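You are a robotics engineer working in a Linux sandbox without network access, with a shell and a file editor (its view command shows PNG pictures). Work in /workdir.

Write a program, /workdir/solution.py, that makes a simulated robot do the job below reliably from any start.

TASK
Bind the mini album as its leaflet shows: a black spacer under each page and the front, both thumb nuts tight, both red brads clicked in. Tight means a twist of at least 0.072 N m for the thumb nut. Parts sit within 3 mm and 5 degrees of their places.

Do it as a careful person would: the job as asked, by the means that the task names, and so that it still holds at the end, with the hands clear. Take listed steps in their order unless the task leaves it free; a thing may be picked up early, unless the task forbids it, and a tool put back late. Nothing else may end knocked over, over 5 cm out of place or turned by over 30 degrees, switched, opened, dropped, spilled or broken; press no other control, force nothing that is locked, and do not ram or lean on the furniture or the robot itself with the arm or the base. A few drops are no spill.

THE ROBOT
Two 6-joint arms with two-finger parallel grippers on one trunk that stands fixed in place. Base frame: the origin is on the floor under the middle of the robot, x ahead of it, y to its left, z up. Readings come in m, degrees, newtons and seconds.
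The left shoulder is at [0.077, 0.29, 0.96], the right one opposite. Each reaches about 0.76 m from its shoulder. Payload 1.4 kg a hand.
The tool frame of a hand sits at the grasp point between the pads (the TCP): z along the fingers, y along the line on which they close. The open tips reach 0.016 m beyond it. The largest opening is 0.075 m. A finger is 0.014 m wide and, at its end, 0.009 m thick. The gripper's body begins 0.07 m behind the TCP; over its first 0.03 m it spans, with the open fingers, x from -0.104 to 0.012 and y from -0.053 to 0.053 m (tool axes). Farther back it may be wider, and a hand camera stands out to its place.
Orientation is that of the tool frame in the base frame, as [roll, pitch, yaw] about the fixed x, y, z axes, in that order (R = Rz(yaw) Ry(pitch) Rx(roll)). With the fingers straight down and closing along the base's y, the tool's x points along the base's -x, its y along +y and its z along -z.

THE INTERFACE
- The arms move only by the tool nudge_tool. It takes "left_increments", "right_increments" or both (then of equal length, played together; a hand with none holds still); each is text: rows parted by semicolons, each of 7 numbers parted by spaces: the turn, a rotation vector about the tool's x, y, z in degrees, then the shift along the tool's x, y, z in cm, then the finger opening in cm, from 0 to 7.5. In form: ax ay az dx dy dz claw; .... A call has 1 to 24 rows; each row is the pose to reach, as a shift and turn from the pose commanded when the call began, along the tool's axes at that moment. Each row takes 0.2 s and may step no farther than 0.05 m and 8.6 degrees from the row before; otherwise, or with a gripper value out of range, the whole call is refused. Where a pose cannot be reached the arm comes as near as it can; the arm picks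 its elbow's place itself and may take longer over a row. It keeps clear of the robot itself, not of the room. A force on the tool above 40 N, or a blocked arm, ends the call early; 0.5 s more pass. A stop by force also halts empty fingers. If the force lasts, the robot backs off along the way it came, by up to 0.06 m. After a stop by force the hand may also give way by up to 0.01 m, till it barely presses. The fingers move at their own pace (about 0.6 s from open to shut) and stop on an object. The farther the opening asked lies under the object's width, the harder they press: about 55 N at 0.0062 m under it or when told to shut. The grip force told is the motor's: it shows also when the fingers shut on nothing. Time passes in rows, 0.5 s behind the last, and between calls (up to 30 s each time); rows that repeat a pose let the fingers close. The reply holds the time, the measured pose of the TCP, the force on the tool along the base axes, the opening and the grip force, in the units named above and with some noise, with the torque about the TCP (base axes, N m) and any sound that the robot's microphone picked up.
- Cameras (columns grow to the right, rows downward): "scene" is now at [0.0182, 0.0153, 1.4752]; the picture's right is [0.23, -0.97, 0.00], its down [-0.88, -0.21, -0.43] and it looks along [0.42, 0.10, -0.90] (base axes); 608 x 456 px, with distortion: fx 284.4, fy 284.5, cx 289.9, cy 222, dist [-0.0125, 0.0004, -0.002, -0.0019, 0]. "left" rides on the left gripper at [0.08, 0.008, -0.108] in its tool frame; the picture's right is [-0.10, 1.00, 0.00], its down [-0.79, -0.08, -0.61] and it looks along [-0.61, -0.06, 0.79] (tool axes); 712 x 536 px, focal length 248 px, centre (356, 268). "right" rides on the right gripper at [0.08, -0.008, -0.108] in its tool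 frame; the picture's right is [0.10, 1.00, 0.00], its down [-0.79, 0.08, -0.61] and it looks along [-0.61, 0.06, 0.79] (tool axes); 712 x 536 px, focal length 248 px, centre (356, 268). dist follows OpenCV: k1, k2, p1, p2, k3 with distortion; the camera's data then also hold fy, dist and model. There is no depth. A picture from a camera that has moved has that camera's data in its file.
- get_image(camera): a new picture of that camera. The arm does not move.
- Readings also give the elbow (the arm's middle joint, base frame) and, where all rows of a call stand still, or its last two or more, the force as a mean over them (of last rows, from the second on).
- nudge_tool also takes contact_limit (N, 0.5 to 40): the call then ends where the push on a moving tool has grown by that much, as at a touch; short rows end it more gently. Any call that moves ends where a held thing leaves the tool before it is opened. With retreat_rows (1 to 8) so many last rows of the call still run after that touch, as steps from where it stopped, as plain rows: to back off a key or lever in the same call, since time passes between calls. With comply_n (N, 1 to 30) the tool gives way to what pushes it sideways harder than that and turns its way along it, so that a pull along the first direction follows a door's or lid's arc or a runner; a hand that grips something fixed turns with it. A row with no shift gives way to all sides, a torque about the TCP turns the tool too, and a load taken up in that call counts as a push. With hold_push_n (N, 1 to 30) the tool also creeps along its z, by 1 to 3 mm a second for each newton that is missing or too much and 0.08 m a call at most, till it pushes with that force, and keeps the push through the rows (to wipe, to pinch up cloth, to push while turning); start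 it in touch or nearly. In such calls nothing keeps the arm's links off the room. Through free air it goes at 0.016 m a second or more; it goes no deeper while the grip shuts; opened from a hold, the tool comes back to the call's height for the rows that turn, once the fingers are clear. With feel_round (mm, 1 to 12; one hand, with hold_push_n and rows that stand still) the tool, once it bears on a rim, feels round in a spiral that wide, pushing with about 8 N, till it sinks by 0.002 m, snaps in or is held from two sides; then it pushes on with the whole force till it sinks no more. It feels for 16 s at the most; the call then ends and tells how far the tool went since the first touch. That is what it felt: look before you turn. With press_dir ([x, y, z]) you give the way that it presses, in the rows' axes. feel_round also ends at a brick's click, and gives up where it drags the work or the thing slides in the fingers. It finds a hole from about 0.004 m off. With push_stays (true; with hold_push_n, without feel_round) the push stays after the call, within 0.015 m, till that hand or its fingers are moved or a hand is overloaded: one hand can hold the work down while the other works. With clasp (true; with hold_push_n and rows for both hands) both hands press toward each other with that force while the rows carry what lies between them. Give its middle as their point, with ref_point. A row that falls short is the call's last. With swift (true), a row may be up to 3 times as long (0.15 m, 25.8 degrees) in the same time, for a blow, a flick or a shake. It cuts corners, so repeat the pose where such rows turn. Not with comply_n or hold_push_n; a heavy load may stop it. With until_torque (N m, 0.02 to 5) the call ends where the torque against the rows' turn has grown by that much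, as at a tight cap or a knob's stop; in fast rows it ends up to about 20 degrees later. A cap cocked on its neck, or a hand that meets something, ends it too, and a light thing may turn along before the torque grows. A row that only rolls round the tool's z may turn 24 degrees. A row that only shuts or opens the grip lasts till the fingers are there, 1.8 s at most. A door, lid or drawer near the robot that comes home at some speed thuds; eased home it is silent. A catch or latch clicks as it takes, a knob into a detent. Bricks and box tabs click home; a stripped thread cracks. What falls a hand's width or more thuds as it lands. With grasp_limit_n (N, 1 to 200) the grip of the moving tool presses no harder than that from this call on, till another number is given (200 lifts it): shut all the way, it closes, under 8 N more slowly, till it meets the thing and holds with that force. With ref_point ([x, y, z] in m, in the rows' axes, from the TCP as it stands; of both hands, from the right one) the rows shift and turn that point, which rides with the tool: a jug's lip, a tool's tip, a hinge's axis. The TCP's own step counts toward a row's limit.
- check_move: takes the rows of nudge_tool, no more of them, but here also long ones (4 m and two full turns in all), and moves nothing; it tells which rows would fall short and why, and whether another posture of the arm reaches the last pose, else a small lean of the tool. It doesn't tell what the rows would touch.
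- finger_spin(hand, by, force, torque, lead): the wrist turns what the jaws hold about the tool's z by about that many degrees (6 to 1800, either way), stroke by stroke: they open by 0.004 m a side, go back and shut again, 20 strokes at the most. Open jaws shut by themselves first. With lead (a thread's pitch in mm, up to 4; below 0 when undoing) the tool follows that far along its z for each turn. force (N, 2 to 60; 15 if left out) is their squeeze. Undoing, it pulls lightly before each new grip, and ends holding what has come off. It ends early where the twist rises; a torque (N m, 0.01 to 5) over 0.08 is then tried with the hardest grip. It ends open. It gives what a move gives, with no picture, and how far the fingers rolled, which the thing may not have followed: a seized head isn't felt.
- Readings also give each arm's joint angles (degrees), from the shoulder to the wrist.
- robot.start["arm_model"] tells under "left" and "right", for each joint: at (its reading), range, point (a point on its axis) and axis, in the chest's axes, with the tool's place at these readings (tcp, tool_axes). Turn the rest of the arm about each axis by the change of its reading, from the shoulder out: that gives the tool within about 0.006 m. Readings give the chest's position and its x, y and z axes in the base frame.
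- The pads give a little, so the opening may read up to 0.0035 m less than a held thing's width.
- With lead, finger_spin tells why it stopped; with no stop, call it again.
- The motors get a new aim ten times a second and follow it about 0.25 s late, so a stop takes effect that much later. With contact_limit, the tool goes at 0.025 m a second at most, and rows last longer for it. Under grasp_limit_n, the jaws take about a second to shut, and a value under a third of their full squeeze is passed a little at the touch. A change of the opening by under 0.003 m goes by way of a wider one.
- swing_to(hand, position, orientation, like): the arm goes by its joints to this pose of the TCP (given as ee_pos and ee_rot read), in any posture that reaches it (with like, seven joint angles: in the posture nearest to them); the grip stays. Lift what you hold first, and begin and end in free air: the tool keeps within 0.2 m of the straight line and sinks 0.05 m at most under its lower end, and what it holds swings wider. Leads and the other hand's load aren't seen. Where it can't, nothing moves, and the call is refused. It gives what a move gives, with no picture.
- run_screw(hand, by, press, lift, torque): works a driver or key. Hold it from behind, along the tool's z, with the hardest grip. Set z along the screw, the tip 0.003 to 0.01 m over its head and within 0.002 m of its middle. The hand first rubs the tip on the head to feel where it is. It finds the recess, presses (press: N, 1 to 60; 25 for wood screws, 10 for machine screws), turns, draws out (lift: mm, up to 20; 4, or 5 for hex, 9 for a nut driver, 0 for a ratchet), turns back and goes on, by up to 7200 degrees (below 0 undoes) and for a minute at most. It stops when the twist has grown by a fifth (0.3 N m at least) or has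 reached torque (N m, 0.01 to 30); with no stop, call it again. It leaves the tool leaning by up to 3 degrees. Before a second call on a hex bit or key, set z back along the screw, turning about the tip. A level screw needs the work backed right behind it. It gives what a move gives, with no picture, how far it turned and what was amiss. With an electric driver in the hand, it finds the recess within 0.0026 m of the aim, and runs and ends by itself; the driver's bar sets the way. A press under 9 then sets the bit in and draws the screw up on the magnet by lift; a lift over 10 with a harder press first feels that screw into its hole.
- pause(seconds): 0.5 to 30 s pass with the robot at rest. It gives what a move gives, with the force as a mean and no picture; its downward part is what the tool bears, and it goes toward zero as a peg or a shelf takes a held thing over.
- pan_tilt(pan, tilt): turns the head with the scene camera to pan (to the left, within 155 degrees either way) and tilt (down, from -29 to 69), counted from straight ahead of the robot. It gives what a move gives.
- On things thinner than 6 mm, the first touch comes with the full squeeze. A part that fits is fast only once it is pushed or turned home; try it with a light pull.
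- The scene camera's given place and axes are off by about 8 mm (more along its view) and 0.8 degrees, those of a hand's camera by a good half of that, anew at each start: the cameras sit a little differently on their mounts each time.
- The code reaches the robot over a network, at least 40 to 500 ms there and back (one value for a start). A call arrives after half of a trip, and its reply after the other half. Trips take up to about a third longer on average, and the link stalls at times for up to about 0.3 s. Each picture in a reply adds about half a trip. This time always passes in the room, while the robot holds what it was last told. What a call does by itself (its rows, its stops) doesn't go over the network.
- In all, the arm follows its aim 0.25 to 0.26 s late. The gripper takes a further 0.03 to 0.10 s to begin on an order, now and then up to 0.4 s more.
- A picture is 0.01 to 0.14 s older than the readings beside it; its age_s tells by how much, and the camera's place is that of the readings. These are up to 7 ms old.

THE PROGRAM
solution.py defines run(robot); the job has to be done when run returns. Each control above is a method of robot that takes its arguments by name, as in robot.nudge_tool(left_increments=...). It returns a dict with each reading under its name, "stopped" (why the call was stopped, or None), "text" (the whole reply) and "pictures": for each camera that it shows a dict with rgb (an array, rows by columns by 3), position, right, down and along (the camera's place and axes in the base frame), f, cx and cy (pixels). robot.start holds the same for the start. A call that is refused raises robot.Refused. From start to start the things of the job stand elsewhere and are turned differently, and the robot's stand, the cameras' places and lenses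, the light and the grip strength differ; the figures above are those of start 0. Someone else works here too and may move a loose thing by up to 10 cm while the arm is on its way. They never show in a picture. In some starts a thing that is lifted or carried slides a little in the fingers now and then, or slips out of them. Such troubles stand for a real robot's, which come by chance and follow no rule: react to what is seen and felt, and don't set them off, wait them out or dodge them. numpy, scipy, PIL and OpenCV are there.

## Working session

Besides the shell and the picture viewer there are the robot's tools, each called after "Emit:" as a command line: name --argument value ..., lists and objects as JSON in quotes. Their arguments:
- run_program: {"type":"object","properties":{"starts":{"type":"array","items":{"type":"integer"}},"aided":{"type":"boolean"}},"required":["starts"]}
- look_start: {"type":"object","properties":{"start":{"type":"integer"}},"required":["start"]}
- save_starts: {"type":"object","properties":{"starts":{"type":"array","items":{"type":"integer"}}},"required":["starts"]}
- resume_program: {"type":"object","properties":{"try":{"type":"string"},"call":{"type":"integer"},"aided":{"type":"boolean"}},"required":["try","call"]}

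Start 0 reads:
t: 0.0
left_ee_pos: [0.3127, 0.1174, 0.97]
left_ee_rot: [-179.5, 0.2, 179.9]
left_wrist_force: [0.7, -0.3, -0.3]
left_wrist_torque: [-0.02, 0.03, -0.02]
left_gripper_width: 0.075
left_grip_force: 0.0
left_joint angles: [31.4, 16.4, 0.0, 88.0, 75.2, 89.6, 31.4]
left_elbow: [0.1423, 0.2503, 1.2124]
right_ee_pos: [0.3049, -0.1341, 0.9694]
right_ee_rot: [179.8, -0.3, -179.8]
right_wrist_force: [-1.0, 0.2, 0.2]
right_wrist_torque: [0.01, 0.02, -0.01]
right_gripper_width: 0.075
right_grip_force: 0.1
right_joint angles: [29.7, 13.5, 0.0, 91.9, 74.8, 89.7, 29.6]
right_elbow: [0.1286, -0.2628, 1.2155]
chest position: [0.0001, -0.0, 0.96]
chest axes: [[1.0, 0.0002, 0.0], [-0.0002, 1.0, 0.0], [0.0, 0.0, 1.0]]
head pan, tilt: [13.4, 64.4]
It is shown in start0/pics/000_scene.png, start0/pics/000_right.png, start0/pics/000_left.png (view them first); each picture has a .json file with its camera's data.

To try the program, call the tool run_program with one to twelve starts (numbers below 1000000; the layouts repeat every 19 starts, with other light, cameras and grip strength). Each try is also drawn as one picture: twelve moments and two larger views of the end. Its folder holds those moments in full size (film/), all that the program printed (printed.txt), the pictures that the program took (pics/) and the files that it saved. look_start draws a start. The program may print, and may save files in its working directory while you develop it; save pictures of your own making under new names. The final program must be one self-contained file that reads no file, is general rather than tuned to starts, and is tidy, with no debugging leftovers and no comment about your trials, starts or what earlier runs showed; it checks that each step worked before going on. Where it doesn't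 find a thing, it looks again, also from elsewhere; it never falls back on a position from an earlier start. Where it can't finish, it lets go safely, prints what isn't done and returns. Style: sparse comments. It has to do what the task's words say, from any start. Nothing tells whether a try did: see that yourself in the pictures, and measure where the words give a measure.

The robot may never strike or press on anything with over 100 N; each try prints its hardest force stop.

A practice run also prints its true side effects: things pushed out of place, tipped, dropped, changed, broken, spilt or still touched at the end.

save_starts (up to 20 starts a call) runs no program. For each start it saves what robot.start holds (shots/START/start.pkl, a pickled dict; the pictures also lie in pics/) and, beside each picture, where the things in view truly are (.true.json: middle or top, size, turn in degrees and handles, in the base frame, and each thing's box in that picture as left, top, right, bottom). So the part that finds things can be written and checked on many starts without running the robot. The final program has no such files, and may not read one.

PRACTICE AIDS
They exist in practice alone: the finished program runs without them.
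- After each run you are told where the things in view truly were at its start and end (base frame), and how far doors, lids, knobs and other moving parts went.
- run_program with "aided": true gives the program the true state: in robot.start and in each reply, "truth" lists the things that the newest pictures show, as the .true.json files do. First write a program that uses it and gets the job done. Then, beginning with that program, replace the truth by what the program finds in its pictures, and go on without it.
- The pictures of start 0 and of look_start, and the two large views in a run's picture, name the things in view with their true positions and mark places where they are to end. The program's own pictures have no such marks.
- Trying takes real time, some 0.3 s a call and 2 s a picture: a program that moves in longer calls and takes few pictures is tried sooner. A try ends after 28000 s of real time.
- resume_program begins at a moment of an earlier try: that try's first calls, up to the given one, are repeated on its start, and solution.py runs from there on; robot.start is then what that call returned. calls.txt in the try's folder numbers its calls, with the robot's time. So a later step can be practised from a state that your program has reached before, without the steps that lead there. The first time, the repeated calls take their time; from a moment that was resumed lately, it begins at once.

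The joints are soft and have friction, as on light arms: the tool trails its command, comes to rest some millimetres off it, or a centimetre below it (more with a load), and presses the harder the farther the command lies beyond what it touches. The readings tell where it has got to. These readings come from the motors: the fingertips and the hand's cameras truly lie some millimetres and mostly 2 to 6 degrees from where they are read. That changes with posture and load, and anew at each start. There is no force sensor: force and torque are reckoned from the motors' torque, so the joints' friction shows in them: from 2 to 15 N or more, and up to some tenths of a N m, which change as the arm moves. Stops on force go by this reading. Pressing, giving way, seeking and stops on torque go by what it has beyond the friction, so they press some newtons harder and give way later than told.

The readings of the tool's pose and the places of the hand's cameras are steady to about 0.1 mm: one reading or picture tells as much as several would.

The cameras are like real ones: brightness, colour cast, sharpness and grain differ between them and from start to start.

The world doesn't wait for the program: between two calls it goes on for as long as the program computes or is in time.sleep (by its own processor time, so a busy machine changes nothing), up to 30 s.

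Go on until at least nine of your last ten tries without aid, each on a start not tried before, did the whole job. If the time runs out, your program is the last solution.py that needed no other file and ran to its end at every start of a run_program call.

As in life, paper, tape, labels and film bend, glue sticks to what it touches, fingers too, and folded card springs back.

```bash
cd /workdir; ls -laR . | head -50; cat start0/pics/*.json; nproc; free -g; python3 -V
```

```text
.:
total 16
drwxr-xr-x  4 agent agent 4096 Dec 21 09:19 .
drwxr-xr-x 22 root  root  4096 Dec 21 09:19 ..
drwxr-xr-x  2 agent agent 4096 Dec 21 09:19 pics
drwxr-xr-x  3 agent agent 4096 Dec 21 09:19 start0

./pics:
total 8
drwxr-xr-x 2 agent agent 4096 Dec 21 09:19 .
drwxr-xr-x 4 agent agent 4096 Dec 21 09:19 ..

./start0:
total 12
drwxr-xr-x 3 agent agent 4096 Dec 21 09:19 .
drwxr-xr-x 4 agent agent 4096 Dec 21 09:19 ..
drwxr-xr-x 2 agent agent 4096 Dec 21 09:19 pics

./start0/pics:
total 1444
drwxr-xr-x 2 agent agent   4096 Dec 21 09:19 .
drwxr-xr-x 3 agent agent   4096 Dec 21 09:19 ..
-rw-r--r-- 1 agent agent    198 Jan  1  1970 000_left.json
-rw-r--r-- 1 agent agent 522026 Jan  1  1970 000_left.png
-rw-r--r-- 1 agent agent    196 Jan  1  1970 000_right.json
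-rw-r--r-- 1 agent agent 547825 Jan  1  1970 000_right.png
-rw-r--r-- 1 agent agent    276 Jan  1  1970 000_scene.json
-rw-r--r-- 1 agent agent 381656 Jan  1  1970 000_scene.png
{"position": [0.2331, 0.1257, 1.0764], "right": [0.0987, 0.9951, -0.0093], "down": [0.7852, -0.0721, 0.615], "along": [0.6113, -0.068, -0.7885], "f": 248.2, "cx": 356.0, "cy": 268.0, "age_s": 0.037}{"position": [0.225, -0.1424, 1.0771], "right": [-0.1007, 0.9949, 0.0034], "down": [0.7901, 0.0779, 0.608], "along": [0.6047, 0.064, -0.7939], "f": 248.2, "cx": 356.0, "cy": 268.0, "age_s": 0.045}{"position": [0.0182, 0.0153, 1.4752], "right": [0.2322, -0.9727, 0.0], "down": [-0.877, -0.2093, -0.4324], "along": [0.4206, 0.1004, -0.9017], "f": 284.4, "cx": 289.9, "cy": 222.0, "fy": 284.5, "dist": [-0.0125, 0.0004, -0.002, -0.0019, 0], "model": "radial", "age_s": 0.029}2
               total        used        free      shared  buff/cache   available
Mem:               3           0           3           0           0           3
Swap:              0           0           0
Python 3.13.15
```

View /workdir/start0/pics/000_scene.png

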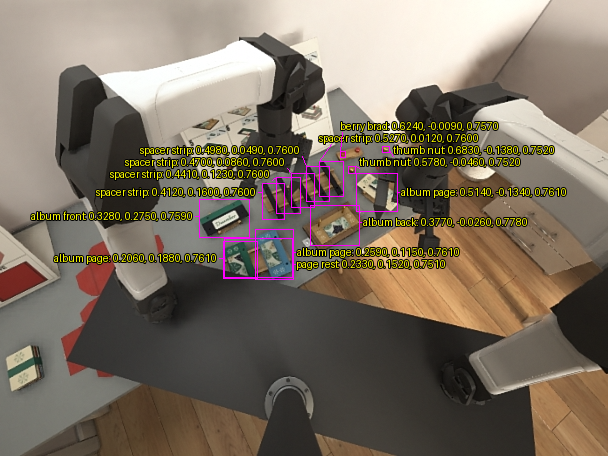

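View /workdir/start0/pics/000_right.png

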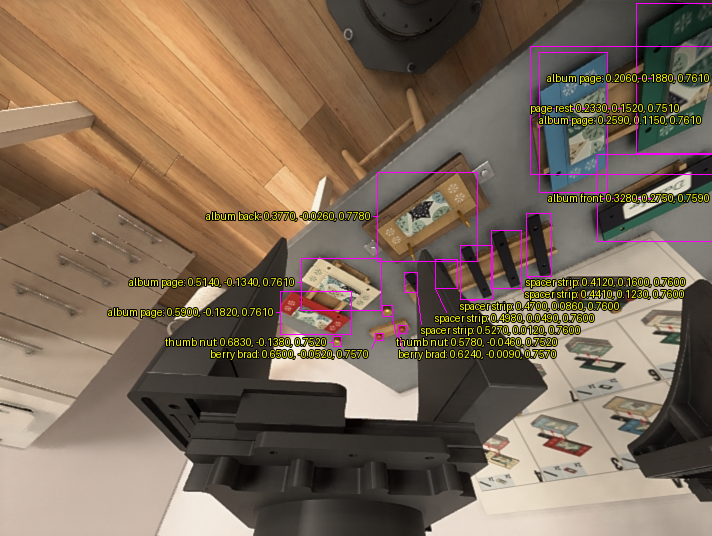

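View /workdir/start0/pics/000_left.png

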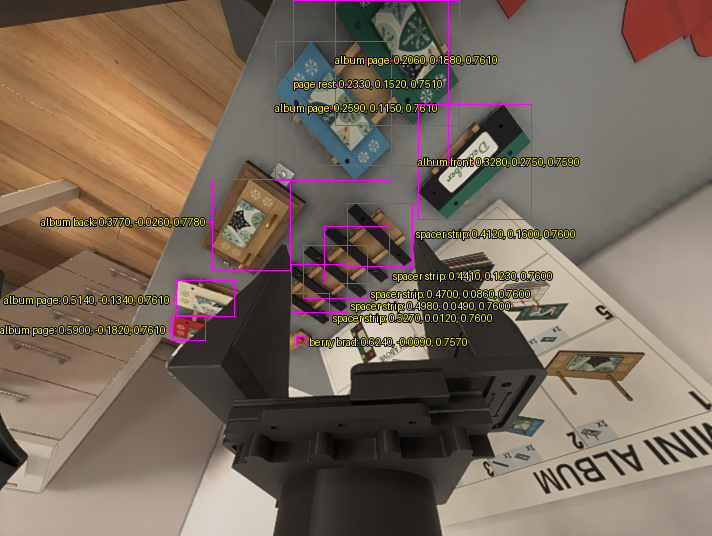

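Emit:
save_starts --starts '[0,1,2,3,4,5,6,7,8,9,10,11,12,13,14,15,16,17,18]'

```text
shots/0: start.pkl, pics/000_scene.true.json, pics/000_right.true.json, pics/000_left.true.json
shots/1: start.pkl, pics/000_scene.true.json, pics/000_right.true.json, pics/000_left.true.json
shots/2: start.pkl, pics/000_scene.true.json, pics/000_right.true.json, pics/000_left.true.json
shots/3: start.pkl, pics/000_scene.true.json, pics/000_right.true.json, pics/000_left.true.json
shots/4: start.pkl, pics/000_scene.true.json, pics/000_right.true.json, pics/000_left.true.json
shots/5: start.pkl, pics/000_scene.true.json, pics/000_right.true.json, pics/000_left.true.json
shots/6: start.pkl, pics/000_scene.true.json, pics/000_right.true.json, pics/000_left.true.json
shots/7: start.pkl, pics/000_scene.true.json, pics/000_right.true.json, pics/000_left.true.json
shots/8: start.pkl, pics/000_scene.true.json, pics/000_right.true.json, pics/000_left.true.json
shots/9: start.pkl, pics/000_scene.true.json, pics/000_right.true.json, pics/000_left.true.json
shots/10: start.pkl, pics/000_scene.true.json, pics/000_right.true.json, pics/000_left.true.json
shots/11: start.pkl, pics/000_scene.true.json, pics/000_right.true.json, pics/000_left.true.json
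shots/12: start.pkl, pics/000_scene.true.json, pics/000_right.true.json, pics/000_left.true.json
shots/13: start.pkl, pics/000_scene.true.json, pics/000_right.true.json, pics/000_left.true.json
shots/14: start.pkl, pics/000_scene.true.json, pics/000_right.true.json, pics/000_left.true.json
shots/15: start.pkl, pics/000_scene.true.json, pics/000_right.true.json, pics/000_left.true.json
shots/16: start.pkl, pics/000_scene.true.json, pics/000_right.true.json, pics/000_left.true.json
shots/17: start.pkl, pics/000_scene.true.json, pics/000_right.true.json, pics/000_left.true.json
shots/18: start.pkl, pics/000_scene.true.json, pics/000_right.true.json, pics/000_left.true.json
```

```bash
cd /workdir; ls shots/0/pics; cat shots/0/pics/000_right.true.json; echo; python3 -c "
import pickle,pprint
d=pickle.load(open('shots/0/start.pkl','rb'))
for k,v in d.items():
    if k=='pictures':
        for c,p in v.items():
            print(c,{a:(b if a!='rgb' else b.shape) for a,b in p.items()})
    else: print(k,':',v)
"; pip list 2>/dev/null
```

```text
000_left.json
000_left.png
000_left.true.json
000_right.json
000_right.png
000_right.true.json
000_scene.json
000_scene.png
000_scene.true.json
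{"time_s": 0.0, "things": [{"name": "spacer strip", "centre": [0.412, 0.16, 0.76], "size": [0.125, 0.016, 0.004], "yaw": 38.0, "tilt": 0, "foot_top_z": [0.758, 0.762], "box": [526, 213, 551, 276]}, {"name": "album page", "centre": [0.259, 0.115, 0.761], "size": [0.125, 0.058, 0.006], "yaw": -143.0, "tilt": 0, "foot_top_z": [0.758, 0.764], "box": [539, 52, 607, 192]}, {"name": "spacer strip", "centre": [0.441, 0.123, 0.76], "size": [0.125, 0.016, 0.004], "yaw": 38.0, "tilt": 0, "foot_top_z": [0.758, 0.762], "box": [491, 230, 521, 288]}, {"name": "album page", "centre": [0.59, -0.182, 0.761], "size": [0.125, 0.058, 0.006], "yaw": 58.0, "tilt": 0, "foot_top_z": [0.758, 0.764], "box": [280, 291, 351, 334]}, {"name": "spacer strip", "centre": [0.47, 0.086, 0.76], "size": [0.125, 0.016, 0.004], "yaw": 38.0, "tilt": 0, "foot_top_z": [0.758, 0.762], "box": [460, 245, 492, 299]}, {"name": "album page", "centre": [0.514, -0.134, 0.761], "size": [0.125, 0.058, 0.006], "yaw": 58.0, "tilt": 0, "foot_top_z": [0.758, 0.764], "box": [301, 258, 381, 310]}, {"name": "spacer strip", "centre": [0.498, 0.049, 0.76], "size": [0.125, 0.016, 0.004], "yaw": 38.0, "tilt": 0, "foot_top_z": [0.758, 0.762], "box": [435, 259, 457, 288]}, {"name": "album page", "centre": [0.206, 0.188, 0.761], "size": [0.125, 0.058, 0.006], "yaw": -143.0, "tilt": 0, "foot_top_z": [0.758, 0.764], "box": [636, 3, 712, 153]}, {"name": "spacer strip", "centre": [0.527, 0.012, 0.76], "size": [0.125, 0.016, 0.004], "yaw": 38.0, "tilt": 0, "foot_top_z": [0.758, 0.762], "box": [404, 272, 417, 292]}, {"name": "album front", "centre": [0.328, 0.275, 0.759], "size": [0.125, 0.058, 0.003], "yaw": -45.0, "tilt": 0, "foot_top_z": [0.758, 0.761], "box": [597, 154, 712, 241]}, {"name": "thumb nut", "centre": [0.578, -0.046, 0.752], "size":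 [0.018, 0.018, 0.014], "yaw": -148.0, "tilt": 0, "foot_top_z": [0.745, 0.758], "box": [382, 305, 392, 316]}, {"name": "berry brad", "centre": [0.624, -0.009, 0.757], "size": [0.015, 0.015, 0.016], "yaw": -148.0, "tilt": 0, "foot_top_z": [0.749, 0.766], "box": [398, 325, 406, 333]}, {"name": "thumb nut", "centre": [0.683, -0.138, 0.752], "size": [0.018, 0.018, 0.014], "yaw": -134.0, "tilt": 0, "foot_top_z": [0.745, 0.758], "box": [333, 336, 341, 346]}, {"name": "berry brad", "centre": [0.65, -0.052, 0.757], "size": [0.015, 0.015, 0.016], "yaw": -148.0, "tilt": 0, "foot_top_z": [0.749, 0.766], "box": [375, 333, 383, 340]}, {"name": "page rest", "centre": [0.233, 0.152, 0.751], "size": [0.16, 0.072, 0.013], "yaw": -53.0, "tilt": 0, "foot_top_z": [0.745, 0.758], "box": [530, 46, 712, 174]}, {"name": "album back", "centre": [0.377, -0.026, 0.778], "size": [0.125, 0.058, 0.042], "yaw": -45.0, "tilt": 0, "foot_top_z": [0.757, 0.799], "box": [377, 172, 477, 261]}]}
stopped : None
text : t: 0.0
left_ee_pos: [0.3127, 0.1174, 0.97]
left_ee_rot: [-179.5, 0.2, 179.9]
left_wrist_force: [0.7, -0.3, -0.3]
left_wrist_torque: [-0.02, 0.03, -0.02]
left_gripper_width: 0.075
left_grip_force: 0.0
left_joint angles: [31.4, 16.4, 0.0, 88.0, 75.2, 89.6, 31.4]
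left_elbow: [0.1423, 0.2503, 1.2124]
right_ee_pos: [0.3049, -0.1341, 0.9694]
right_ee_rot: [179.8, -0.3, -179.8]
right_wrist_force: [-1.0, 0.2, 0.2]
right_wrist_torque: [0.01, 0.02, -0.01]
right_gripper_width: 0.075
right_grip_force: 0.1
right_joint angles: [29.7, 13.5, 0.0, 91.9, 74.8, 89.7, 29.6]
right_elbow: [0.1286, -0.2628, 1.2155]
chest position: [0.0001, -0.0, 0.96]
chest axes: [[1.0, 0.0002, 0.0], [-0.0002, 1.0, 0.0], [0.0, 0.0, 1.0]]
head pan, tilt: [13.4, 64.4]
t : 0.0
left_ee_pos : [0.3127, 0.1174, 0.97]
left_ee_rot : [-179.5, 0.2, 179.9]
left_wrist_force : [0.7, -0.3, -0.3]
left_wrist_torque : [-0.02, 0.03, -0.02]
left_gripper_width : 0.075
left_grip_force : 0.0
left_joint angles : [31.4, 16.4, 0.0, 88.0, 75.2, 89.6, 31.4]
left_elbow : [0.1423, 0.2503, 1.2124]
right_ee_pos : [0.3049, -0.1341, 0.9694]
right_ee_rot : [179.8, -0.3, -179.8]
right_wrist_force : [-1.0, 0.2, 0.2]
right_wrist_torque : [0.01, 0.02, -0.01]
right_gripper_width : 0.075
right_grip_force : 0.1
right_joint angles : [29.7, 13.5, 0.0, 91.9, 74.8, 89.7, 29.6]
right_elbow : [0.1286, -0.2628, 1.2155]
chest position : [0.0001, -0.0, 0.96]
chest axes : [[1.0, 0.0002, 0.0], [-0.0002, 1.0, 0.0], [0.0, 0.0, 1.0]]
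head pan, tilt : [13.4, 64.4]
scene {'position': array([0.0182, 0.0153, 1.4752]), 'right': array([ 0.2322, -0.9727,  0.    ]), 'down': array([-0.877 , -0.2093, -0.4324]), 'along': array([ 0.4206,  0.1004, -0.9017]), 'f': 284.4, 'cx': 289.9, 'cy': 222.0, 'fy': 284.5, 'dist': array([-0.0125,  0.0004, -0.002 , -0.0019,  0.    ]), 'model': 'radial', 'age_s': 0.029, 'rgb': (456, 608, 3)}
right {'position': array([ 0.225 , -0.1424,  1.0771]), 'right': array([-0.1007,  0.9949,  0.0034]), 'down': array([0.7901, 0.0779, 0.608 ]), 'along': array([ 0.6047,  0.064 , -0.7939]), 'f': 248.2, 'cx': 356.0, 'cy': 268.0, 'age_s': 0.045, 'rgb': (536, 712, 3)}
left {'position': array([0.2331, 0.1257, 1.0764]), 'right': array([ 0.0987,  0.9951, -0.0093]), 'down': array([ 0.7852, -0.0721,  0.615 ]), 'along': array([ 0.6113, -0.068 , -0.7885]), 'f': 248.2, 'cx': 356.0, 'cy': 268.0, 'age_s': 0.037, 'rgb': (536, 712, 3)}
arm_model : {'left': {'at': [31.44, 16.36, 0.0, 88.04, 75.15, 89.63, 31.36], 'range': [[-148.0, 173.0], [-88.0, 118.0], [0.0, 0.0], [2.0, 175.0], [-88.0, 88.0], [2.0, 178.0], [-118.0, 118.0]], 'point': [[0.06, 0.3, -0.0409], [0.0771, 0.2895, 0.0], [0.0771, 0.2895, 0.0], [0.1405, 0.2508, 0.2533], [0.3557, 0.1192, 0.2505], [0.3899, 0.0983, 0.1768], [0.3563, 0.1186, 0.1412]], 'axis': [[0.0, 0.0, -1.0], [0.5216, 0.8532, 0.0], [0.0, 0.0, 0.0], [0.5216, 0.8532, 0.0], [0.5216, 0.8532, 0.0], [0.8532, -0.5216, 0.0079], [-0.0034, 0.0096, 0.9999]], 'slides': [False, False, False, False, False, False, False], 'tcp': [0.3128, 0.1174, 0.0101], 'tool_axes': [[-1.0, 0.0015, -0.0034], [0.0015, 1.0, -0.0096], [0.0034, -0.0096, -0.9999]]}, 'right': {'at': [29.74, 13.47, 0.0, 91.93, 74.77, 89.72, 29.57], 'range': [[-148.0, 173.0], [-88.0, 118.0], [0.0, 0.0], [2.0, 175.0], [-88.0, 88.0], [2.0, 178.0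], [-118.0, 118.0]], 'point': [[0.06, -0.3, -0.0409], [0.0774, -0.2901, 0.0], [0.0774, -0.2901, 0.0], [0.1307, -0.2596, 0.2567], [0.3497, -0.1345, 0.2495], [0.3838, -0.115, 0.1754], [0.3493, -0.1345, 0.1402]], 'axis': [[0.0, 0.0, 1.0], [-0.4961, 0.8683, 0.0], [0.0, 0.0, 0.0], [-0.4961, 0.8683, 0.0], [-0.4961, 0.8683, 0.0], [-0.8683, -0.4961, 0.0029], [-0.0049, 0.0027, -1.0]], 'slides': [False, False, False, False, False, False, False], 'tcp': [0.3047, -0.1343, 0.0094], 'tool_axes': [[-1.0, -0.003, 0.0049], [-0.003, 1.0, 0.0027], [-0.0049, 0.0027, -1.0]]}}
```

```bash
cd /workdir; python3 -c "
import json,glob,pickle
for s in range(19):
    T={}
    for c in ['scene','left','right']:
        for t in json.load(open(f'shots/{s}/pics/000_{c}.true.json'))['things']:
            T[(t['name'],tuple(t['centre']))]=t
    d=pickle.load(open(f'shots/{s}/start.pkl','rb'))
    print('==',s,d['head pan, tilt'],d['left_ee_pos'],d['right_ee_pos'],d['chest position'], d['pictures']['left']['f'],d['pictures']['scene']['f'])
    for k in sorted(T): print('  ',k[0],T[k]['centre'],T[k]['size'],T[k]['yaw'])
" | head -330
```

```text
== 0 [13.4, 64.4] [0.3127, 0.1174, 0.97] [0.3049, -0.1341, 0.9694] [0.0001, -0.0, 0.96] 248.2 284.4
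   album back [0.377, -0.026, 0.778] [0.125, 0.058, 0.042] -45.0
   album front [0.328, 0.275, 0.759] [0.125, 0.058, 0.003] -45.0
   album page [0.206, 0.188, 0.761] [0.125, 0.058, 0.006] -143.0
   album page [0.259, 0.115, 0.761] [0.125, 0.058, 0.006] -143.0
   album page [0.514, -0.134, 0.761] [0.125, 0.058, 0.006] 58.0
   album page [0.59, -0.182, 0.761] [0.125, 0.058, 0.006] 58.0
   berry brad [0.624, -0.009, 0.757] [0.015, 0.015, 0.016] -148.0
   berry brad [0.65, -0.052, 0.757] [0.015, 0.015, 0.016] -148.0
   page rest [0.233, 0.152, 0.751] [0.16, 0.072, 0.013] -53.0
   spacer strip [0.412, 0.16, 0.76] [0.125, 0.016, 0.004] 38.0
   spacer strip [0.441, 0.123, 0.76] [0.125, 0.016, 0.004] 38.0
   spacer strip [0.47, 0.086, 0.76] [0.125, 0.016, 0.004] 38.0
   spacer strip [0.498, 0.049, 0.76] [0.125, 0.016, 0.004] 38.0
   spacer strip [0.527, 0.012, 0.76] [0.125, 0.016, 0.004] 38.0
   thumb nut [0.578, -0.046, 0.752] [0.018, 0.018, 0.014] -148.0
   thumb nut [0.683, -0.138, 0.752] [0.018, 0.018, 0.014] -134.0
== 1 [-1.0, 64.1] [0.2976, 0.1449, 0.9698] [0.3061, -0.1315, 0.9695] [0.0001, -0.0001, 0.9601] 248.2 260.8
   album back [0.377, -0.026, 0.778] [0.125, 0.058, 0.042] -45.0
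   album front [0.321, 0.259, 0.759] [0.125, 0.058, 0.003] -38.0
   album page [0.223, 0.181, 0.761] [0.125, 0.058, 0.006] -144.0
   album page [0.276, 0.109, 0.761] [0.125, 0.058, 0.006] -144.0
   album page [0.518, -0.164, 0.761] [0.125, 0.058, 0.006] 53.0
   album page [0.59, -0.218, 0.761] [0.125, 0.058, 0.006] 53.0
   berry brad [0.634, -0.072, 0.757] [0.015, 0.015, 0.016] -131.0
   berry brad [0.671, -0.105, 0.757] [0.015, 0.015, 0.016] -131.0
   page rest [0.249, 0.145, 0.751] [0.16, 0.072, 0.013] -54.0
   spacer strip [0.414, 0.131, 0.76] [0.125, 0.016, 0.004] 45.0
   spacer strip [0.447, 0.098, 0.76] [0.125, 0.016, 0.004] 45.0
   spacer strip [0.481, 0.065, 0.76] [0.125, 0.016, 0.004] 45.0
   spacer strip [0.514, 0.031, 0.76] [0.125, 0.016, 0.004] 45.0
   spacer strip [0.547, -0.002, 0.76] [0.125, 0.016, 0.004] 45.0
   thumb nut [0.59, -0.096, 0.752] [0.018, 0.018, 0.014] -135.0
   thumb nut [0.599, -0.039, 0.752] [0.018, 0.018, 0.014] -105.0
== 2 [6.9, 62.8] [0.3096, 0.1225, 1.0037] [0.2996, -0.1476, 1.0263] [-0.0002, -0.0001, 0.96] 248.2 285.5
   album front [0.327, 0.229, 0.759] [0.125, 0.058, 0.003] -29.0
   album page [0.219, 0.157, 0.761] [0.125, 0.058, 0.006] -135.0
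   album page [0.282, 0.093, 0.761] [0.125, 0.058, 0.006] -135.0
   album page [0.514, -0.153, 0.761] [0.125, 0.058, 0.006] 52.0
   album page [0.585, -0.208, 0.761] [0.125, 0.058, 0.006] 52.0
   berry brad [0.635, -0.006, 0.757] [0.015, 0.015, 0.016] -140.0
   berry brad [0.667, -0.044, 0.757] [0.015, 0.015, 0.016] -140.0
   cover rest [0.327, 0.229, 0.751] [0.07, 0.072, 0.013] 61.0
   page rest [0.25, 0.125, 0.751] [0.16, 0.072, 0.013] -45.0
   spacer strip [0.404, 0.128, 0.76] [0.125, 0.016, 0.004] 45.0
   spacer strip [0.437, 0.095, 0.76] [0.125, 0.016, 0.004] 45.0
   spacer strip [0.47, 0.062, 0.76] [0.125, 0.016, 0.004] 45.0
   spacer strip [0.504, 0.029, 0.76] [0.125, 0.016, 0.004] 45.0
   spacer strip [0.537, -0.004, 0.76] [0.125, 0.016, 0.004] 45.0
   thumb nut [0.619, -0.065, 0.752] [0.018, 0.018, 0.014] -148.0
   thumb nut [0.646, -0.097, 0.752] [0.018, 0.018, 0.014] -113.0
== 3 [7.5, 63.6] [0.2856, 0.1731, 1.0211] [0.2687, -0.4529, 1.019] [0.0, 0.0, 0.9599] 248.2 342.5
   album front [0.3, 0.264, 0.759] [0.125, 0.058, 0.003] -51.0
   album page [0.208, 0.178, 0.761] [0.125, 0.058, 0.006] -138.0
   album page [0.268, 0.111, 0.761] [0.125, 0.058, 0.006] -138.0
   album page [0.487, -0.137, 0.761] [0.125, 0.058, 0.006] 50.0
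   album page [0.556, -0.195, 0.761] [0.125, 0.058, 0.006] 50.0
   berry brad [0.637, -0.021, 0.757] [0.015, 0.015, 0.016] -139.0
   berry brad [0.67, -0.059, 0.757] [0.015, 0.015, 0.016] -139.0
   cover rest [0.3, 0.264, 0.751] [0.07, 0.072, 0.013] 39.0
   page rest [0.238, 0.144, 0.751] [0.16, 0.072, 0.013] -48.0
   spacer strip [0.411, 0.158, 0.76] [0.125, 0.016, 0.004] 40.0
   spacer strip [0.441, 0.122, 0.76] [0.125, 0.016, 0.004] 40.0
   spacer strip [0.471, 0.086, 0.76] [0.125, 0.016, 0.004] 40.0
   spacer strip [0.501, 0.05, 0.76] [0.125, 0.016, 0.004] 40.0
   spacer strip [0.532, 0.014, 0.76] [0.125, 0.016, 0.004] 40.0
   thumb nut [0.592, -0.1, 0.752] [0.018, 0.018, 0.014] -112.0
   thumb nut [0.652, -0.123, 0.752] [0.018, 0.018, 0.014] -115.0
== 4 [10.5, 63.4] [0.2948, 0.1563, 0.9698] [0.3154, -0.1069, 0.9696] [0.0001, 0.0001, 0.9601] 248.2 279.6
   album back [0.377, -0.026, 0.778] [0.125, 0.058, 0.042] -45.0
   album front [0.33, 0.281, 0.759] [0.125, 0.058, 0.003] -74.0
   album page [0.206, 0.187, 0.761] [0.125, 0.058, 0.006] -129.0
   album page [0.276, 0.13, 0.761] [0.125, 0.058, 0.006] -129.0
   album page [0.514, -0.123, 0.761] [0.125, 0.058, 0.006] 41.0
   album page [0.574, -0.19, 0.761] [0.125, 0.058, 0.006] 41.0
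   berry brad [0.617, 0.001, 0.757] [0.015, 0.015, 0.016] -145.0
   berry brad [0.646, -0.04, 0.757] [0.015, 0.015, 0.016] -145.0
   page rest [0.241, 0.158, 0.751] [0.16, 0.072, 0.013] -39.0
   spacer strip [0.398, 0.142, 0.76] [0.125, 0.016, 0.004] 51.0
   spacer strip [0.434, 0.112, 0.76] [0.125, 0.016, 0.004] 51.0
   spacer strip [0.471, 0.083, 0.76] [0.125, 0.016, 0.004] 51.0
   spacer strip [0.507, 0.053, 0.76] [0.125, 0.016, 0.004] 51.0
   spacer strip [0.543, 0.023, 0.76] [0.125, 0.016, 0.004] 51.0
   thumb nut [0.582, -0.061, 0.752] [0.018, 0.018, 0.014] -139.0
   thumb nut [0.679, -0.113, 0.752] [0.018, 0.018, 0.014] -117.0
== 5 [-1.2, 63.4] [0.3172, 0.105, 0.9706] [0.3055, -0.1396, 1.0031] [0.0, -0.0001, 0.96] 248.2 252.2
   album front [0.327, 0.228, 0.759] [0.125, 0.058, 0.003] -44.0
   album page [0.209, 0.152, 0.761] [0.125, 0.058, 0.006] -126.0
   album page [0.282, 0.1, 0.761] [0.125, 0.058, 0.006] -126.0
   album page [0.534, -0.151, 0.761] [0.125, 0.058, 0.006] 40.0
   album page [0.591, -0.221, 0.761] [0.125, 0.058, 0.006] 40.0
   berry brad [0.689, -0.055, 0.757] [0.015, 0.015, 0.016] -141.0
   berry brad [0.721, -0.094, 0.757] [0.015, 0.015, 0.016] -141.0
   cover rest [0.327, 0.228, 0.751] [0.07, 0.072, 0.013] 46.0
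   page rest [0.245, 0.126, 0.751] [0.16, 0.072, 0.013] -36.0
   spacer strip [0.427, 0.142, 0.76] [0.125, 0.016, 0.004] 48.0
   spacer strip [0.461, 0.11, 0.76] [0.125, 0.016, 0.004] 48.0
   spacer strip [0.496, 0.078, 0.76] [0.125, 0.016, 0.004] 48.0
   spacer strip [0.531, 0.047, 0.76] [0.125, 0.016, 0.004] 48.0
   spacer strip [0.566, 0.015, 0.76] [0.125, 0.016, 0.004] 48.0
   thumb nut [0.506, -0.051, 0.752] [0.018, 0.018, 0.014] -121.0
   thumb nut [0.678, -0.125, 0.752] [0.018, 0.018, 0.014] -127.0
== 6 [-1.7, 64.5] [0.3698, 0.1947, 0.9693] [0.307, -0.1292, 0.9695] [0.0001, 0.0002, 0.96] 248.2 339.2
   album back [0.377, -0.026, 0.778] [0.125, 0.058, 0.042] -45.0
   album front [0.343, 0.235, 0.759] [0.125, 0.058, 0.003] -54.0
   album page [0.203, 0.18, 0.761] [0.125, 0.058, 0.006] -136.0
   album page [0.266, 0.115, 0.761] [0.125, 0.058, 0.006] -136.0
   album page [0.512, -0.143, 0.761] [0.125, 0.058, 0.006] 42.0
   album page [0.572, -0.21, 0.761] [0.125, 0.058, 0.006] 42.0
   berry brad [0.619, -0.106, 0.757] [0.015, 0.015, 0.016] -119.0
   berry brad [0.662, -0.131, 0.757] [0.015, 0.015, 0.016] -119.0
   cover rest [0.343, 0.235, 0.751] [0.07, 0.072, 0.013] 36.0
   spacer strip [0.42, 0.136, 0.76] [0.125, 0.016, 0.004] 45.0
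   spacer strip [0.453, 0.103, 0.76] [0.125, 0.016, 0.004] 45.0
   spacer strip [0.487, 0.07, 0.76] [0.125, 0.016, 0.004] 45.0
   spacer strip [0.52, 0.036, 0.76] [0.125, 0.016, 0.004] 45.0
   spacer strip [0.553, 0.003, 0.76] [0.125, 0.016, 0.004] 45.0
   thumb nut [0.599, -0.056, 0.752] [0.018, 0.018, 0.014] -131.0
   thumb nut [0.626, 0.015, 0.752] [0.018, 0.018, 0.014] -122.0
== 7 [0.8, 64.0] [0.3078, 0.1273, 0.9701] [0.2625, -0.4614, 0.968] [-0.0001, 0.0, 0.9601] 248.2 312.9
   album front [0.339, 0.239, 0.759] [0.125, 0.058, 0.003] -36.0
   album page [0.217, 0.183, 0.761] [0.125, 0.058, 0.006] -153.0
   album page [0.257, 0.102, 0.761] [0.125, 0.058, 0.006] -153.0
   album page [0.514, -0.169, 0.761] [0.125, 0.058, 0.006] 46.0
   album page [0.579, -0.232, 0.761] [0.125, 0.058, 0.006] 46.0
   berry brad [0.679, -0.069, 0.757] [0.015, 0.015, 0.016] -114.0
   berry brad [0.724, -0.09, 0.757] [0.015, 0.015, 0.016] -114.0
   cover rest [0.339, 0.239, 0.751] [0.07, 0.072, 0.013] 54.0
   page rest [0.237, 0.142, 0.751] [0.16, 0.072, 0.013] -63.0
   spacer strip [0.422, 0.133, 0.76] [0.125, 0.016, 0.004] 48.0
   spacer strip [0.458, 0.102, 0.76] [0.125, 0.016, 0.004] 48.0
   spacer strip [0.493, 0.071, 0.76] [0.125, 0.016, 0.004] 48.0
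   spacer strip [0.528, 0.04, 0.76] [0.125, 0.016, 0.004] 48.0
   spacer strip [0.563, 0.008, 0.76] [0.125, 0.016, 0.004] 48.0
   thumb nut [0.486, -0.093, 0.752] [0.018, 0.018, 0.014] -125.0
   thumb nut [0.608, -0.128, 0.752] [0.018, 0.018, 0.014] -150.0
== 8 [1.1, 63.1] [0.3077, 0.1261, 0.9704] [0.3078, -0.1358, 0.9724] [-0.0001, -0.0, 0.9601] 248.2 331.0
   album front [0.36, 0.218, 0.759] [0.125, 0.058, 0.003] -37.0
   album page [0.211, 0.193, 0.761] [0.125, 0.058, 0.006] -137.0
   album page [0.272, 0.127, 0.761] [0.125, 0.058, 0.006] -137.0
   album page [0.509, -0.144, 0.761] [0.125, 0.058, 0.006] 45.0
   album page [0.572, -0.208, 0.761] [0.125, 0.058, 0.006] 45.0
   berry brad [0.656, -0.053, 0.757] [0.015, 0.015, 0.016] -129.0
   berry brad [0.694, -0.085, 0.757] [0.015, 0.015, 0.016] -129.0
   cover rest [0.36, 0.218, 0.751] [0.07, 0.072, 0.013] 53.0
   page rest [0.242, 0.16, 0.751] [0.16, 0.072, 0.013] -47.0
   spacer strip [0.428, 0.125, 0.76] [0.125, 0.016, 0.004] 45.0
   spacer strip [0.461, 0.092, 0.76] [0.125, 0.016, 0.004] 45.0
   spacer strip [0.495, 0.059, 0.76] [0.125, 0.016, 0.004] 45.0
   spacer strip [0.528, 0.026, 0.76] [0.125, 0.016, 0.004] 45.0
   spacer strip [0.561, -0.008, 0.76] [0.125, 0.016, 0.004] 45.0
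   thumb nut [0.599, -0.069, 0.752] [0.018, 0.018, 0.014] -115.0
   thumb nut [0.664, -0.159, 0.752] [0.018, 0.018, 0.014] -146.0
== 9 [0.8, 63.9] [0.3038, 0.138, 0.9699] [0.3128, -0.1145, 0.9697] [0.0, 0.0001, 0.9601] 248.2 253.8
   album back [0.377, -0.026, 0.778] [0.125, 0.058, 0.042] -45.0
   album front [0.319, 0.286, 0.759] [0.125, 0.058, 0.003] -37.0
   album page [0.21, 0.192, 0.761] [0.125, 0.058, 0.006] -140.0
   album page [0.268, 0.123, 0.761] [0.125, 0.058, 0.006] -140.0
   album page [0.495, -0.128, 0.761] [0.125, 0.058, 0.006] 49.0
   album page [0.563, -0.186, 0.761] [0.125, 0.058, 0.006] 49.0
   berry brad [0.637, -0.037, 0.757] [0.015, 0.015, 0.016] -126.0
   berry brad [0.677, -0.066, 0.757] [0.015, 0.015, 0.016] -126.0
   page rest [0.239, 0.157, 0.751] [0.16, 0.072, 0.013] -50.0
   spacer strip [0.411, 0.162, 0.76] [0.125, 0.016, 0.004] 44.0
   spacer strip [0.444, 0.128, 0.76] [0.125, 0.016, 0.004] 44.0
   spacer strip [0.476, 0.094, 0.76] [0.125, 0.016, 0.004] 44.0
   spacer strip [0.509, 0.06, 0.76] [0.125, 0.016, 0.004] 44.0
   spacer strip [0.541, 0.026, 0.76] [0.125, 0.016, 0.004] 44.0
   thumb nut [0.597, -0.076, 0.752] [0.018, 0.018, 0.014] -132.0
   thumb nut [0.62, 0.024, 0.752] [0.018, 0.018, 0.014] -111.0
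== 10 [8.2, 63.9] [0.2973, 0.1525, 0.9699] [0.3032, -0.1427, 0.9697] [-0.0001, 0.0001, 0.96] 248.2 310.3
   album front [0.334, 0.24, 0.759] [0.125, 0.058, 0.003] -71.0
   album page [0.205, 0.155, 0.761] [0.125, 0.058, 0.006] -131.0
   album page [0.272, 0.096, 0.761] [0.125, 0.058, 0.006] -131.0
   album page [0.502, -0.15, 0.761] [0.125, 0.058, 0.006] 60.0
   album page [0.58, -0.195, 0.761] [0.125, 0.058, 0.006] 60.0
   berry brad [0.611, -0.017, 0.757] [0.015, 0.015, 0.016] -118.0
   berry brad [0.656, -0.04, 0.757] [0.015, 0.015, 0.016] -118.0
   cover rest [0.334, 0.24, 0.751] [0.07, 0.072, 0.013] 19.0
   page rest [0.238, 0.125, 0.751] [0.16, 0.072, 0.013] -41.0
   spacer strip [0.419, 0.139, 0.76] [0.125, 0.016, 0.004] 46.0
   spacer strip [0.453, 0.107, 0.76] [0.125, 0.016, 0.004] 46.0
   spacer strip [0.486, 0.074, 0.76] [0.125, 0.016, 0.004] 46.0
   spacer strip [0.52, 0.041, 0.76] [0.125, 0.016, 0.004] 46.0
   spacer strip [0.553, 0.008, 0.76] [0.125, 0.016, 0.004] 46.0
   thumb nut [0.572, -0.059, 0.752] [0.018, 0.018, 0.014] -159.0
   thumb nut [0.666, -0.131, 0.752] [0.018, 0.018, 0.014] -109.0
== 11 [0.5, 64.6] [0.3462, 0.1895, 0.9697] [0.3116, -0.1178, 0.9695] [-0.0001, -0.0001, 0.9599] 248.2 281.0
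   album back [0.377, -0.026, 0.778] [0.125, 0.058, 0.042] -45.0
   album front [0.332, 0.254, 0.759] [0.125, 0.058, 0.003] -50.0
   album page [0.21, 0.191, 0.761] [0.125, 0.058, 0.006] -153.0
   album page [0.252, 0.111, 0.761] [0.125, 0.058, 0.006] -153.0
   album page [0.534, -0.128, 0.761] [0.125, 0.058, 0.006] 43.0
   album page [0.595, -0.194, 0.761] [0.125, 0.058, 0.006] 43.0
   berry brad [0.698, -0.014, 0.757] [0.015, 0.015, 0.016] -128.0
   berry brad [0.737, -0.045, 0.757] [0.015, 0.015, 0.016] -128.0
   cover rest [0.332, 0.254, 0.751] [0.07, 0.072, 0.013] 40.0
   spacer strip [0.419, 0.136, 0.76] [0.125, 0.016, 0.004] 44.0
   spacer strip [0.451, 0.102, 0.76] [0.125, 0.016, 0.004] 44.0
   spacer strip [0.484, 0.068, 0.76] [0.125, 0.016, 0.004] 44.0
   spacer strip [0.516, 0.034, 0.76] [0.125, 0.016, 0.004] 44.0
   spacer strip [0.548, 0.0, 0.76] [0.125, 0.016, 0.004] 44.0
   thumb nut [0.618, -0.07, 0.752] [0.018, 0.018, 0.014] -150.0
   thumb nut [0.622, 0.015, 0.752] [0.018, 0.018, 0.014] -125.0
== 12 [-2.0, 64.1] [0.3137, 0.1129, 0.9707] [0.3089, -0.134, 0.9727] [-0.0, 0.0002, 0.96] 248.2 256.3
   album back [0.377, -0.026, 0.778] [0.125, 0.058, 0.042] -45.0
   album front [0.319, 0.282, 0.759] [0.125, 0.058, 0.003] -50.0
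   album page [0.211, 0.147, 0.761] [0.125, 0.058, 0.006] -139.0
   album page [0.27, 0.079, 0.761] [0.125, 0.058, 0.006] -139.0
   album page [0.534, -0.149, 0.761] [0.125, 0.058, 0.006] 50.0
   album page [0.604, -0.207, 0.761] [0.125, 0.058, 0.006] 50.0
   berry brad [0.614, -0.009, 0.757] [0.015, 0.015, 0.016] -141.0
   berry brad [0.646, -0.048, 0.757] [0.015, 0.015, 0.016] -141.0
   page rest [0.24, 0.113, 0.751] [0.16, 0.072, 0.013] -49.0
   spacer strip [0.425, 0.152, 0.76] [0.125, 0.016, 0.004] 44.0
   spacer strip [0.457, 0.118, 0.76] [0.125, 0.016, 0.004] 44.0
   spacer strip [0.49, 0.084, 0.76] [0.125, 0.016, 0.004] 44.0
   spacer strip [0.522, 0.051, 0.76] [0.125, 0.016, 0.004] 44.0
   spacer strip [0.555, 0.017, 0.76] [0.125, 0.016, 0.004] 44.0
   thumb nut [0.582, -0.047, 0.752] [0.018, 0.018, 0.014] -137.0
   thumb nut [0.672, -0.133, 0.752] [0.018, 0.018, 0.014] -141.0
== 13 [11.2, 61.4] [0.3103, 0.1264, 0.9697] [0.2926, -0.1548, 0.97] [0.0001, 0.0001, 0.9601] 248.2 288.3
   album back [0.377, -0.026, 0.778] [0.125, 0.058, 0.042] -45.0
   album front [0.319, 0.278, 0.759] [0.125, 0.058, 0.003] -54.0
   album page [0.225, 0.19, 0.761] [0.125, 0.058, 0.006] -134.0
   album page [0.29, 0.128, 0.761] [0.125, 0.058, 0.006] -134.0
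   album page [0.501, -0.139, 0.761] [0.125, 0.058, 0.006] 39.0
   album page [0.557, -0.209, 0.761] [0.125, 0.058, 0.006] 39.0
   berry brad [0.645, -0.053, 0.757] [0.015, 0.015, 0.016] -129.0
   berry brad [0.683, -0.084, 0.757] [0.015, 0.015, 0.016] -129.0
   page rest [0.258, 0.159, 0.751] [0.16, 0.072, 0.013] -44.0
   spacer strip [0.432, 0.13, 0.76] [0.125, 0.016, 0.004] 46.0
   spacer strip [0.466, 0.098, 0.76] [0.125, 0.016, 0.004] 46.0
   spacer strip [0.5, 0.065, 0.76] [0.125, 0.016, 0.004] 46.0
   spacer strip [0.533, 0.032, 0.76] [0.125, 0.016, 0.004] 46.0
   spacer strip [0.567, 0.0, 0.76] [0.125, 0.016, 0.004] 46.0
   thumb nut [0.6, -0.106, 0.752] [0.018, 0.018, 0.014] -142.0
   thumb nut [0.67, -0.162, 0.752] [0.018, 0.018, 0.014] -112.0
== 14 [8.1, 63.2] [0.312, 0.1174, 0.97] [0.3084, -0.1264, 0.9696] [0.0, -0.0, 0.9599] 248.2 301.2
   album back [0.377, -0.026, 0.778] [0.125, 0.058, 0.042] -45.0
   album front [0.317, 0.271, 0.759] [0.125, 0.058, 0.003] -51.0
   album page [0.218, 0.201, 0.761] [0.125, 0.058, 0.006] -137.0
   album page [0.279, 0.135, 0.761] [0.125, 0.058, 0.006] -137.0
   album page [0.53, -0.144, 0.761] [0.125, 0.058, 0.006] 32.0
   album page [0.577, -0.221, 0.761] [0.125, 0.058, 0.006] 32.0
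   berry brad [0.69, -0.048, 0.757] [0.015, 0.015, 0.016] -144.0
   berry brad [0.719, -0.088, 0.757] [0.015, 0.015, 0.016] -144.0
   page rest [0.248, 0.168, 0.751] [0.16, 0.072, 0.013] -47.0
   spacer strip [0.407, 0.134, 0.76] [0.125, 0.016, 0.004] 49.0
   spacer strip [0.443, 0.104, 0.76] [0.125, 0.016, 0.004] 49.0
   spacer strip [0.478, 0.073, 0.76] [0.125, 0.016, 0.004] 49.0
   spacer strip [0.514, 0.042, 0.76] [0.125, 0.016, 0.004] 49.0
   spacer strip [0.549, 0.011, 0.76] [0.125, 0.016, 0.004] 49.0
   thumb nut [0.484, -0.076, 0.752] [0.018, 0.018, 0.014] -151.0
   thumb nut [0.602, -0.07, 0.752] [0.018, 0.018, 0.014] -110.0
== 15 [5.1, 63.9] [0.2953, 0.1554, 0.9699] [0.3032, -0.1381, 1.0176] [-0.0, -0.0, 0.9601] 248.2 301.4
   album front [0.326, 0.277, 0.759] [0.125, 0.058, 0.003] -48.0
   album page [0.205, 0.202, 0.761] [0.125, 0.058, 0.006] -133.0
   album page [0.271, 0.14, 0.761] [0.125, 0.058, 0.006] -133.0
   album page [0.534, -0.128, 0.761] [0.125, 0.058, 0.006] 41.0
   album page [0.594, -0.196, 0.761] [0.125, 0.058, 0.006] 41.0
   berry brad [0.662, -0.107, 0.757] [0.015, 0.015, 0.016] -116.0
   berry brad [0.707, -0.129, 0.757] [0.015, 0.015, 0.016] -116.0
   cover rest [0.326, 0.277, 0.751] [0.07, 0.072, 0.013] 42.0
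   page rest [0.238, 0.171, 0.751] [0.16, 0.072, 0.013] -43.0
   spacer strip [0.407, 0.148, 0.76] [0.125, 0.016, 0.004] 49.0
   spacer strip [0.442, 0.117, 0.76] [0.125, 0.016, 0.004] 49.0
   spacer strip [0.477, 0.086, 0.76] [0.125, 0.016, 0.004] 49.0
   spacer strip [0.512, 0.055, 0.76] [0.125, 0.016, 0.004] 49.0
   spacer strip [0.548, 0.024, 0.76] [0.125, 0.016, 0.004] 49.0
   thumb nut [0.598, -0.027, 0.752] [0.018, 0.018, 0.014] -140.0
   thumb nut [0.616, -0.067, 0.752] [0.018, 0.018, 0.014] -106.0
== 16 [12.4, 64.1] [0.2522, 0.104, 1.0258] [0.3111, -0.1222, 0.99] [-0.0, -0.0, 0.9598] 248.2 258.0
   album back [0.377, -0.026, 0.778] [0.125, 0.058, 0.042] -45.0
   album front [0.324, 0.258, 0.759] [0.125, 0.058, 0.003] -64.0
   album page [0.21, 0.155, 0.761] [0.125, 0.058, 0.006] -135.0
   album page [0.274, 0.091, 0.761] [0.125, 0.058, 0.006] -135.0
   album page [0.518, -0.152, 0.761] [0.125, 0.058, 0.006] 57.0
   album page [0.593, -0.202, 0.761] [0.125, 0.058, 0.006] 57.0
   berry brad [0.642, -0.012, 0.757] [0.015, 0.015, 0.016] -149.0
   berry brad [0.667, -0.055, 0.757] [0.015, 0.015, 0.016] -149.0
   page rest [0.242, 0.123, 0.751] [0.16, 0.072, 0.013] -45.0
   spacer strip [0.408, 0.158, 0.76] [0.125, 0.016, 0.004] 44.0
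   spacer strip [0.441, 0.124, 0.76] [0.125, 0.016, 0.004] 44.0
   spacer strip [0.473, 0.09, 0.76] [0.125, 0.016, 0.004] 44.0
   spacer strip [0.505, 0.056, 0.76] [0.125, 0.016, 0.004] 44.0
   spacer strip [0.538, 0.022, 0.76] [0.125, 0.016, 0.004] 44.0
   thumb nut [0.504, -0.064, 0.752] [0.018, 0.018, 0.014] -137.0
   thumb nut [0.584, -0.074, 0.752] [0.018, 0.018, 0.014] -105.0
== 17 [6.6, 63.3] [0.302, 0.1475, 0.971] [0.3004, -0.1439, 1.0064] [0.0, 0.0, 0.96] 248.2 292.7
   album front [0.325, 0.256, 0.759] [0.125, 0.058, 0.003] -59.0
   album page [0.202, 0.138, 0.761] [0.125, 0.058, 0.006] -134.0
   album page [0.267, 0.076, 0.761] [0.125, 0.058, 0.006] -134.0
   album page [0.529, -0.135, 0.761] [0.125, 0.058, 0.006] 42.0
   album page [0.589, -0.202, 0.761] [0.125, 0.058, 0.006] 42.0
   berry brad [0.651, -0.021, 0.757] [0.015, 0.015, 0.016] -135.0
   berry brad [0.686, -0.056, 0.757] [0.015, 0.015, 0.016] -135.0
   cover rest [0.325, 0.256, 0.751] [0.07, 0.072, 0.013] 31.0
   page rest [0.234, 0.107, 0.751] [0.16, 0.072, 0.013] -44.0
   spacer strip [0.41, 0.146, 0.76] [0.125, 0.016, 0.004] 39.0
   spacer strip [0.439, 0.11, 0.76] [0.125, 0.016, 0.004] 39.0
   spacer strip [0.468, 0.073, 0.76] [0.125, 0.016, 0.004] 39.0
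   spacer strip [0.498, 0.036, 0.76] [0.125, 0.016, 0.004] 39.0
   spacer strip [0.527, -0.001, 0.76] [0.125, 0.016, 0.004] 39.0
   thumb nut [0.619, -0.057, 0.752] [0.018, 0.018, 0.014] -95.0
   thumb nut [0.661, -0.092, 0.752] [0.018, 0.018, 0.014] -146.0
== 18 [11.7, 63.5] [0.2981, 0.1498, 0.9698] [0.3186, -0.0966, 0.9694] [-0.0001, -0.0001, 0.9601] 248.2 265.2
   album back [0.377, -0.026, 0.778] [0.125, 0.058, 0.042] -45.0
   album front [0.361, 0.24, 0.759] [0.125, 0.058, 0.003] -53.0
   album page [0.206, 0.195, 0.761] [0.125, 0.058, 0.006] -129.0
   album page [0.276, 0.138, 0.761] [0.125, 0.058, 0.006] -129.0
   album page [0.539, -0.134, 0.761] [0.125, 0.058, 0.006] 45.0
   album page [0.602, -0.198, 0.761] [0.125, 0.058, 0.006] 45.0
   berry brad [0.675, -0.018, 0.757] [0.015, 0.015, 0.016] -109.0
   berry brad [0.722, -0.034, 0.757] [0.015, 0.015, 0.016] -109.0
   page rest [0.241, 0.166, 0.751] [0.16, 0.072, 0.013] -39.0
   spacer strip [0.416, 0.146, 0.76] [0.125, 0.016, 0.004] 45.0
   spacer strip [0.45, 0.113, 0.76] [0.125, 0.016, 0.004] 45.0
   spacer strip [0.483, 0.08, 0.76] [0.125, 0.016, 0.004] 45.0
   spacer strip [0.516, 0.047, 0.76] [0.125, 0.016, 0.004] 45.0
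   spacer strip [0.549, 0.013, 0.76] [0.125, 0.016, 0.004] 45.0
   thumb nut [0.574, -0.035, 0.752] [0.018, 0.018, 0.014] -139.0
   thumb nut [0.625, -0.064, 0.752] [0.018, 0.018, 0.014] -159.0
```

```bash
cd /workdir; mkdir -p v; python3 -c "
import cv2,numpy as np
ims=[cv2.imread(f'shots/{s}/pics/000_scene.png') for s in range(19)]
for k in range(0,19,6):
    a=ims[k:k+6]
    while len(a)<6:a.append(a[0]*0)
    cv2.imwrite(f'v/sc{k}.png',np.vstack([np.hstack(a[:3]),np.hstack(a[3:])]))
"
```

```text
(no output)
```

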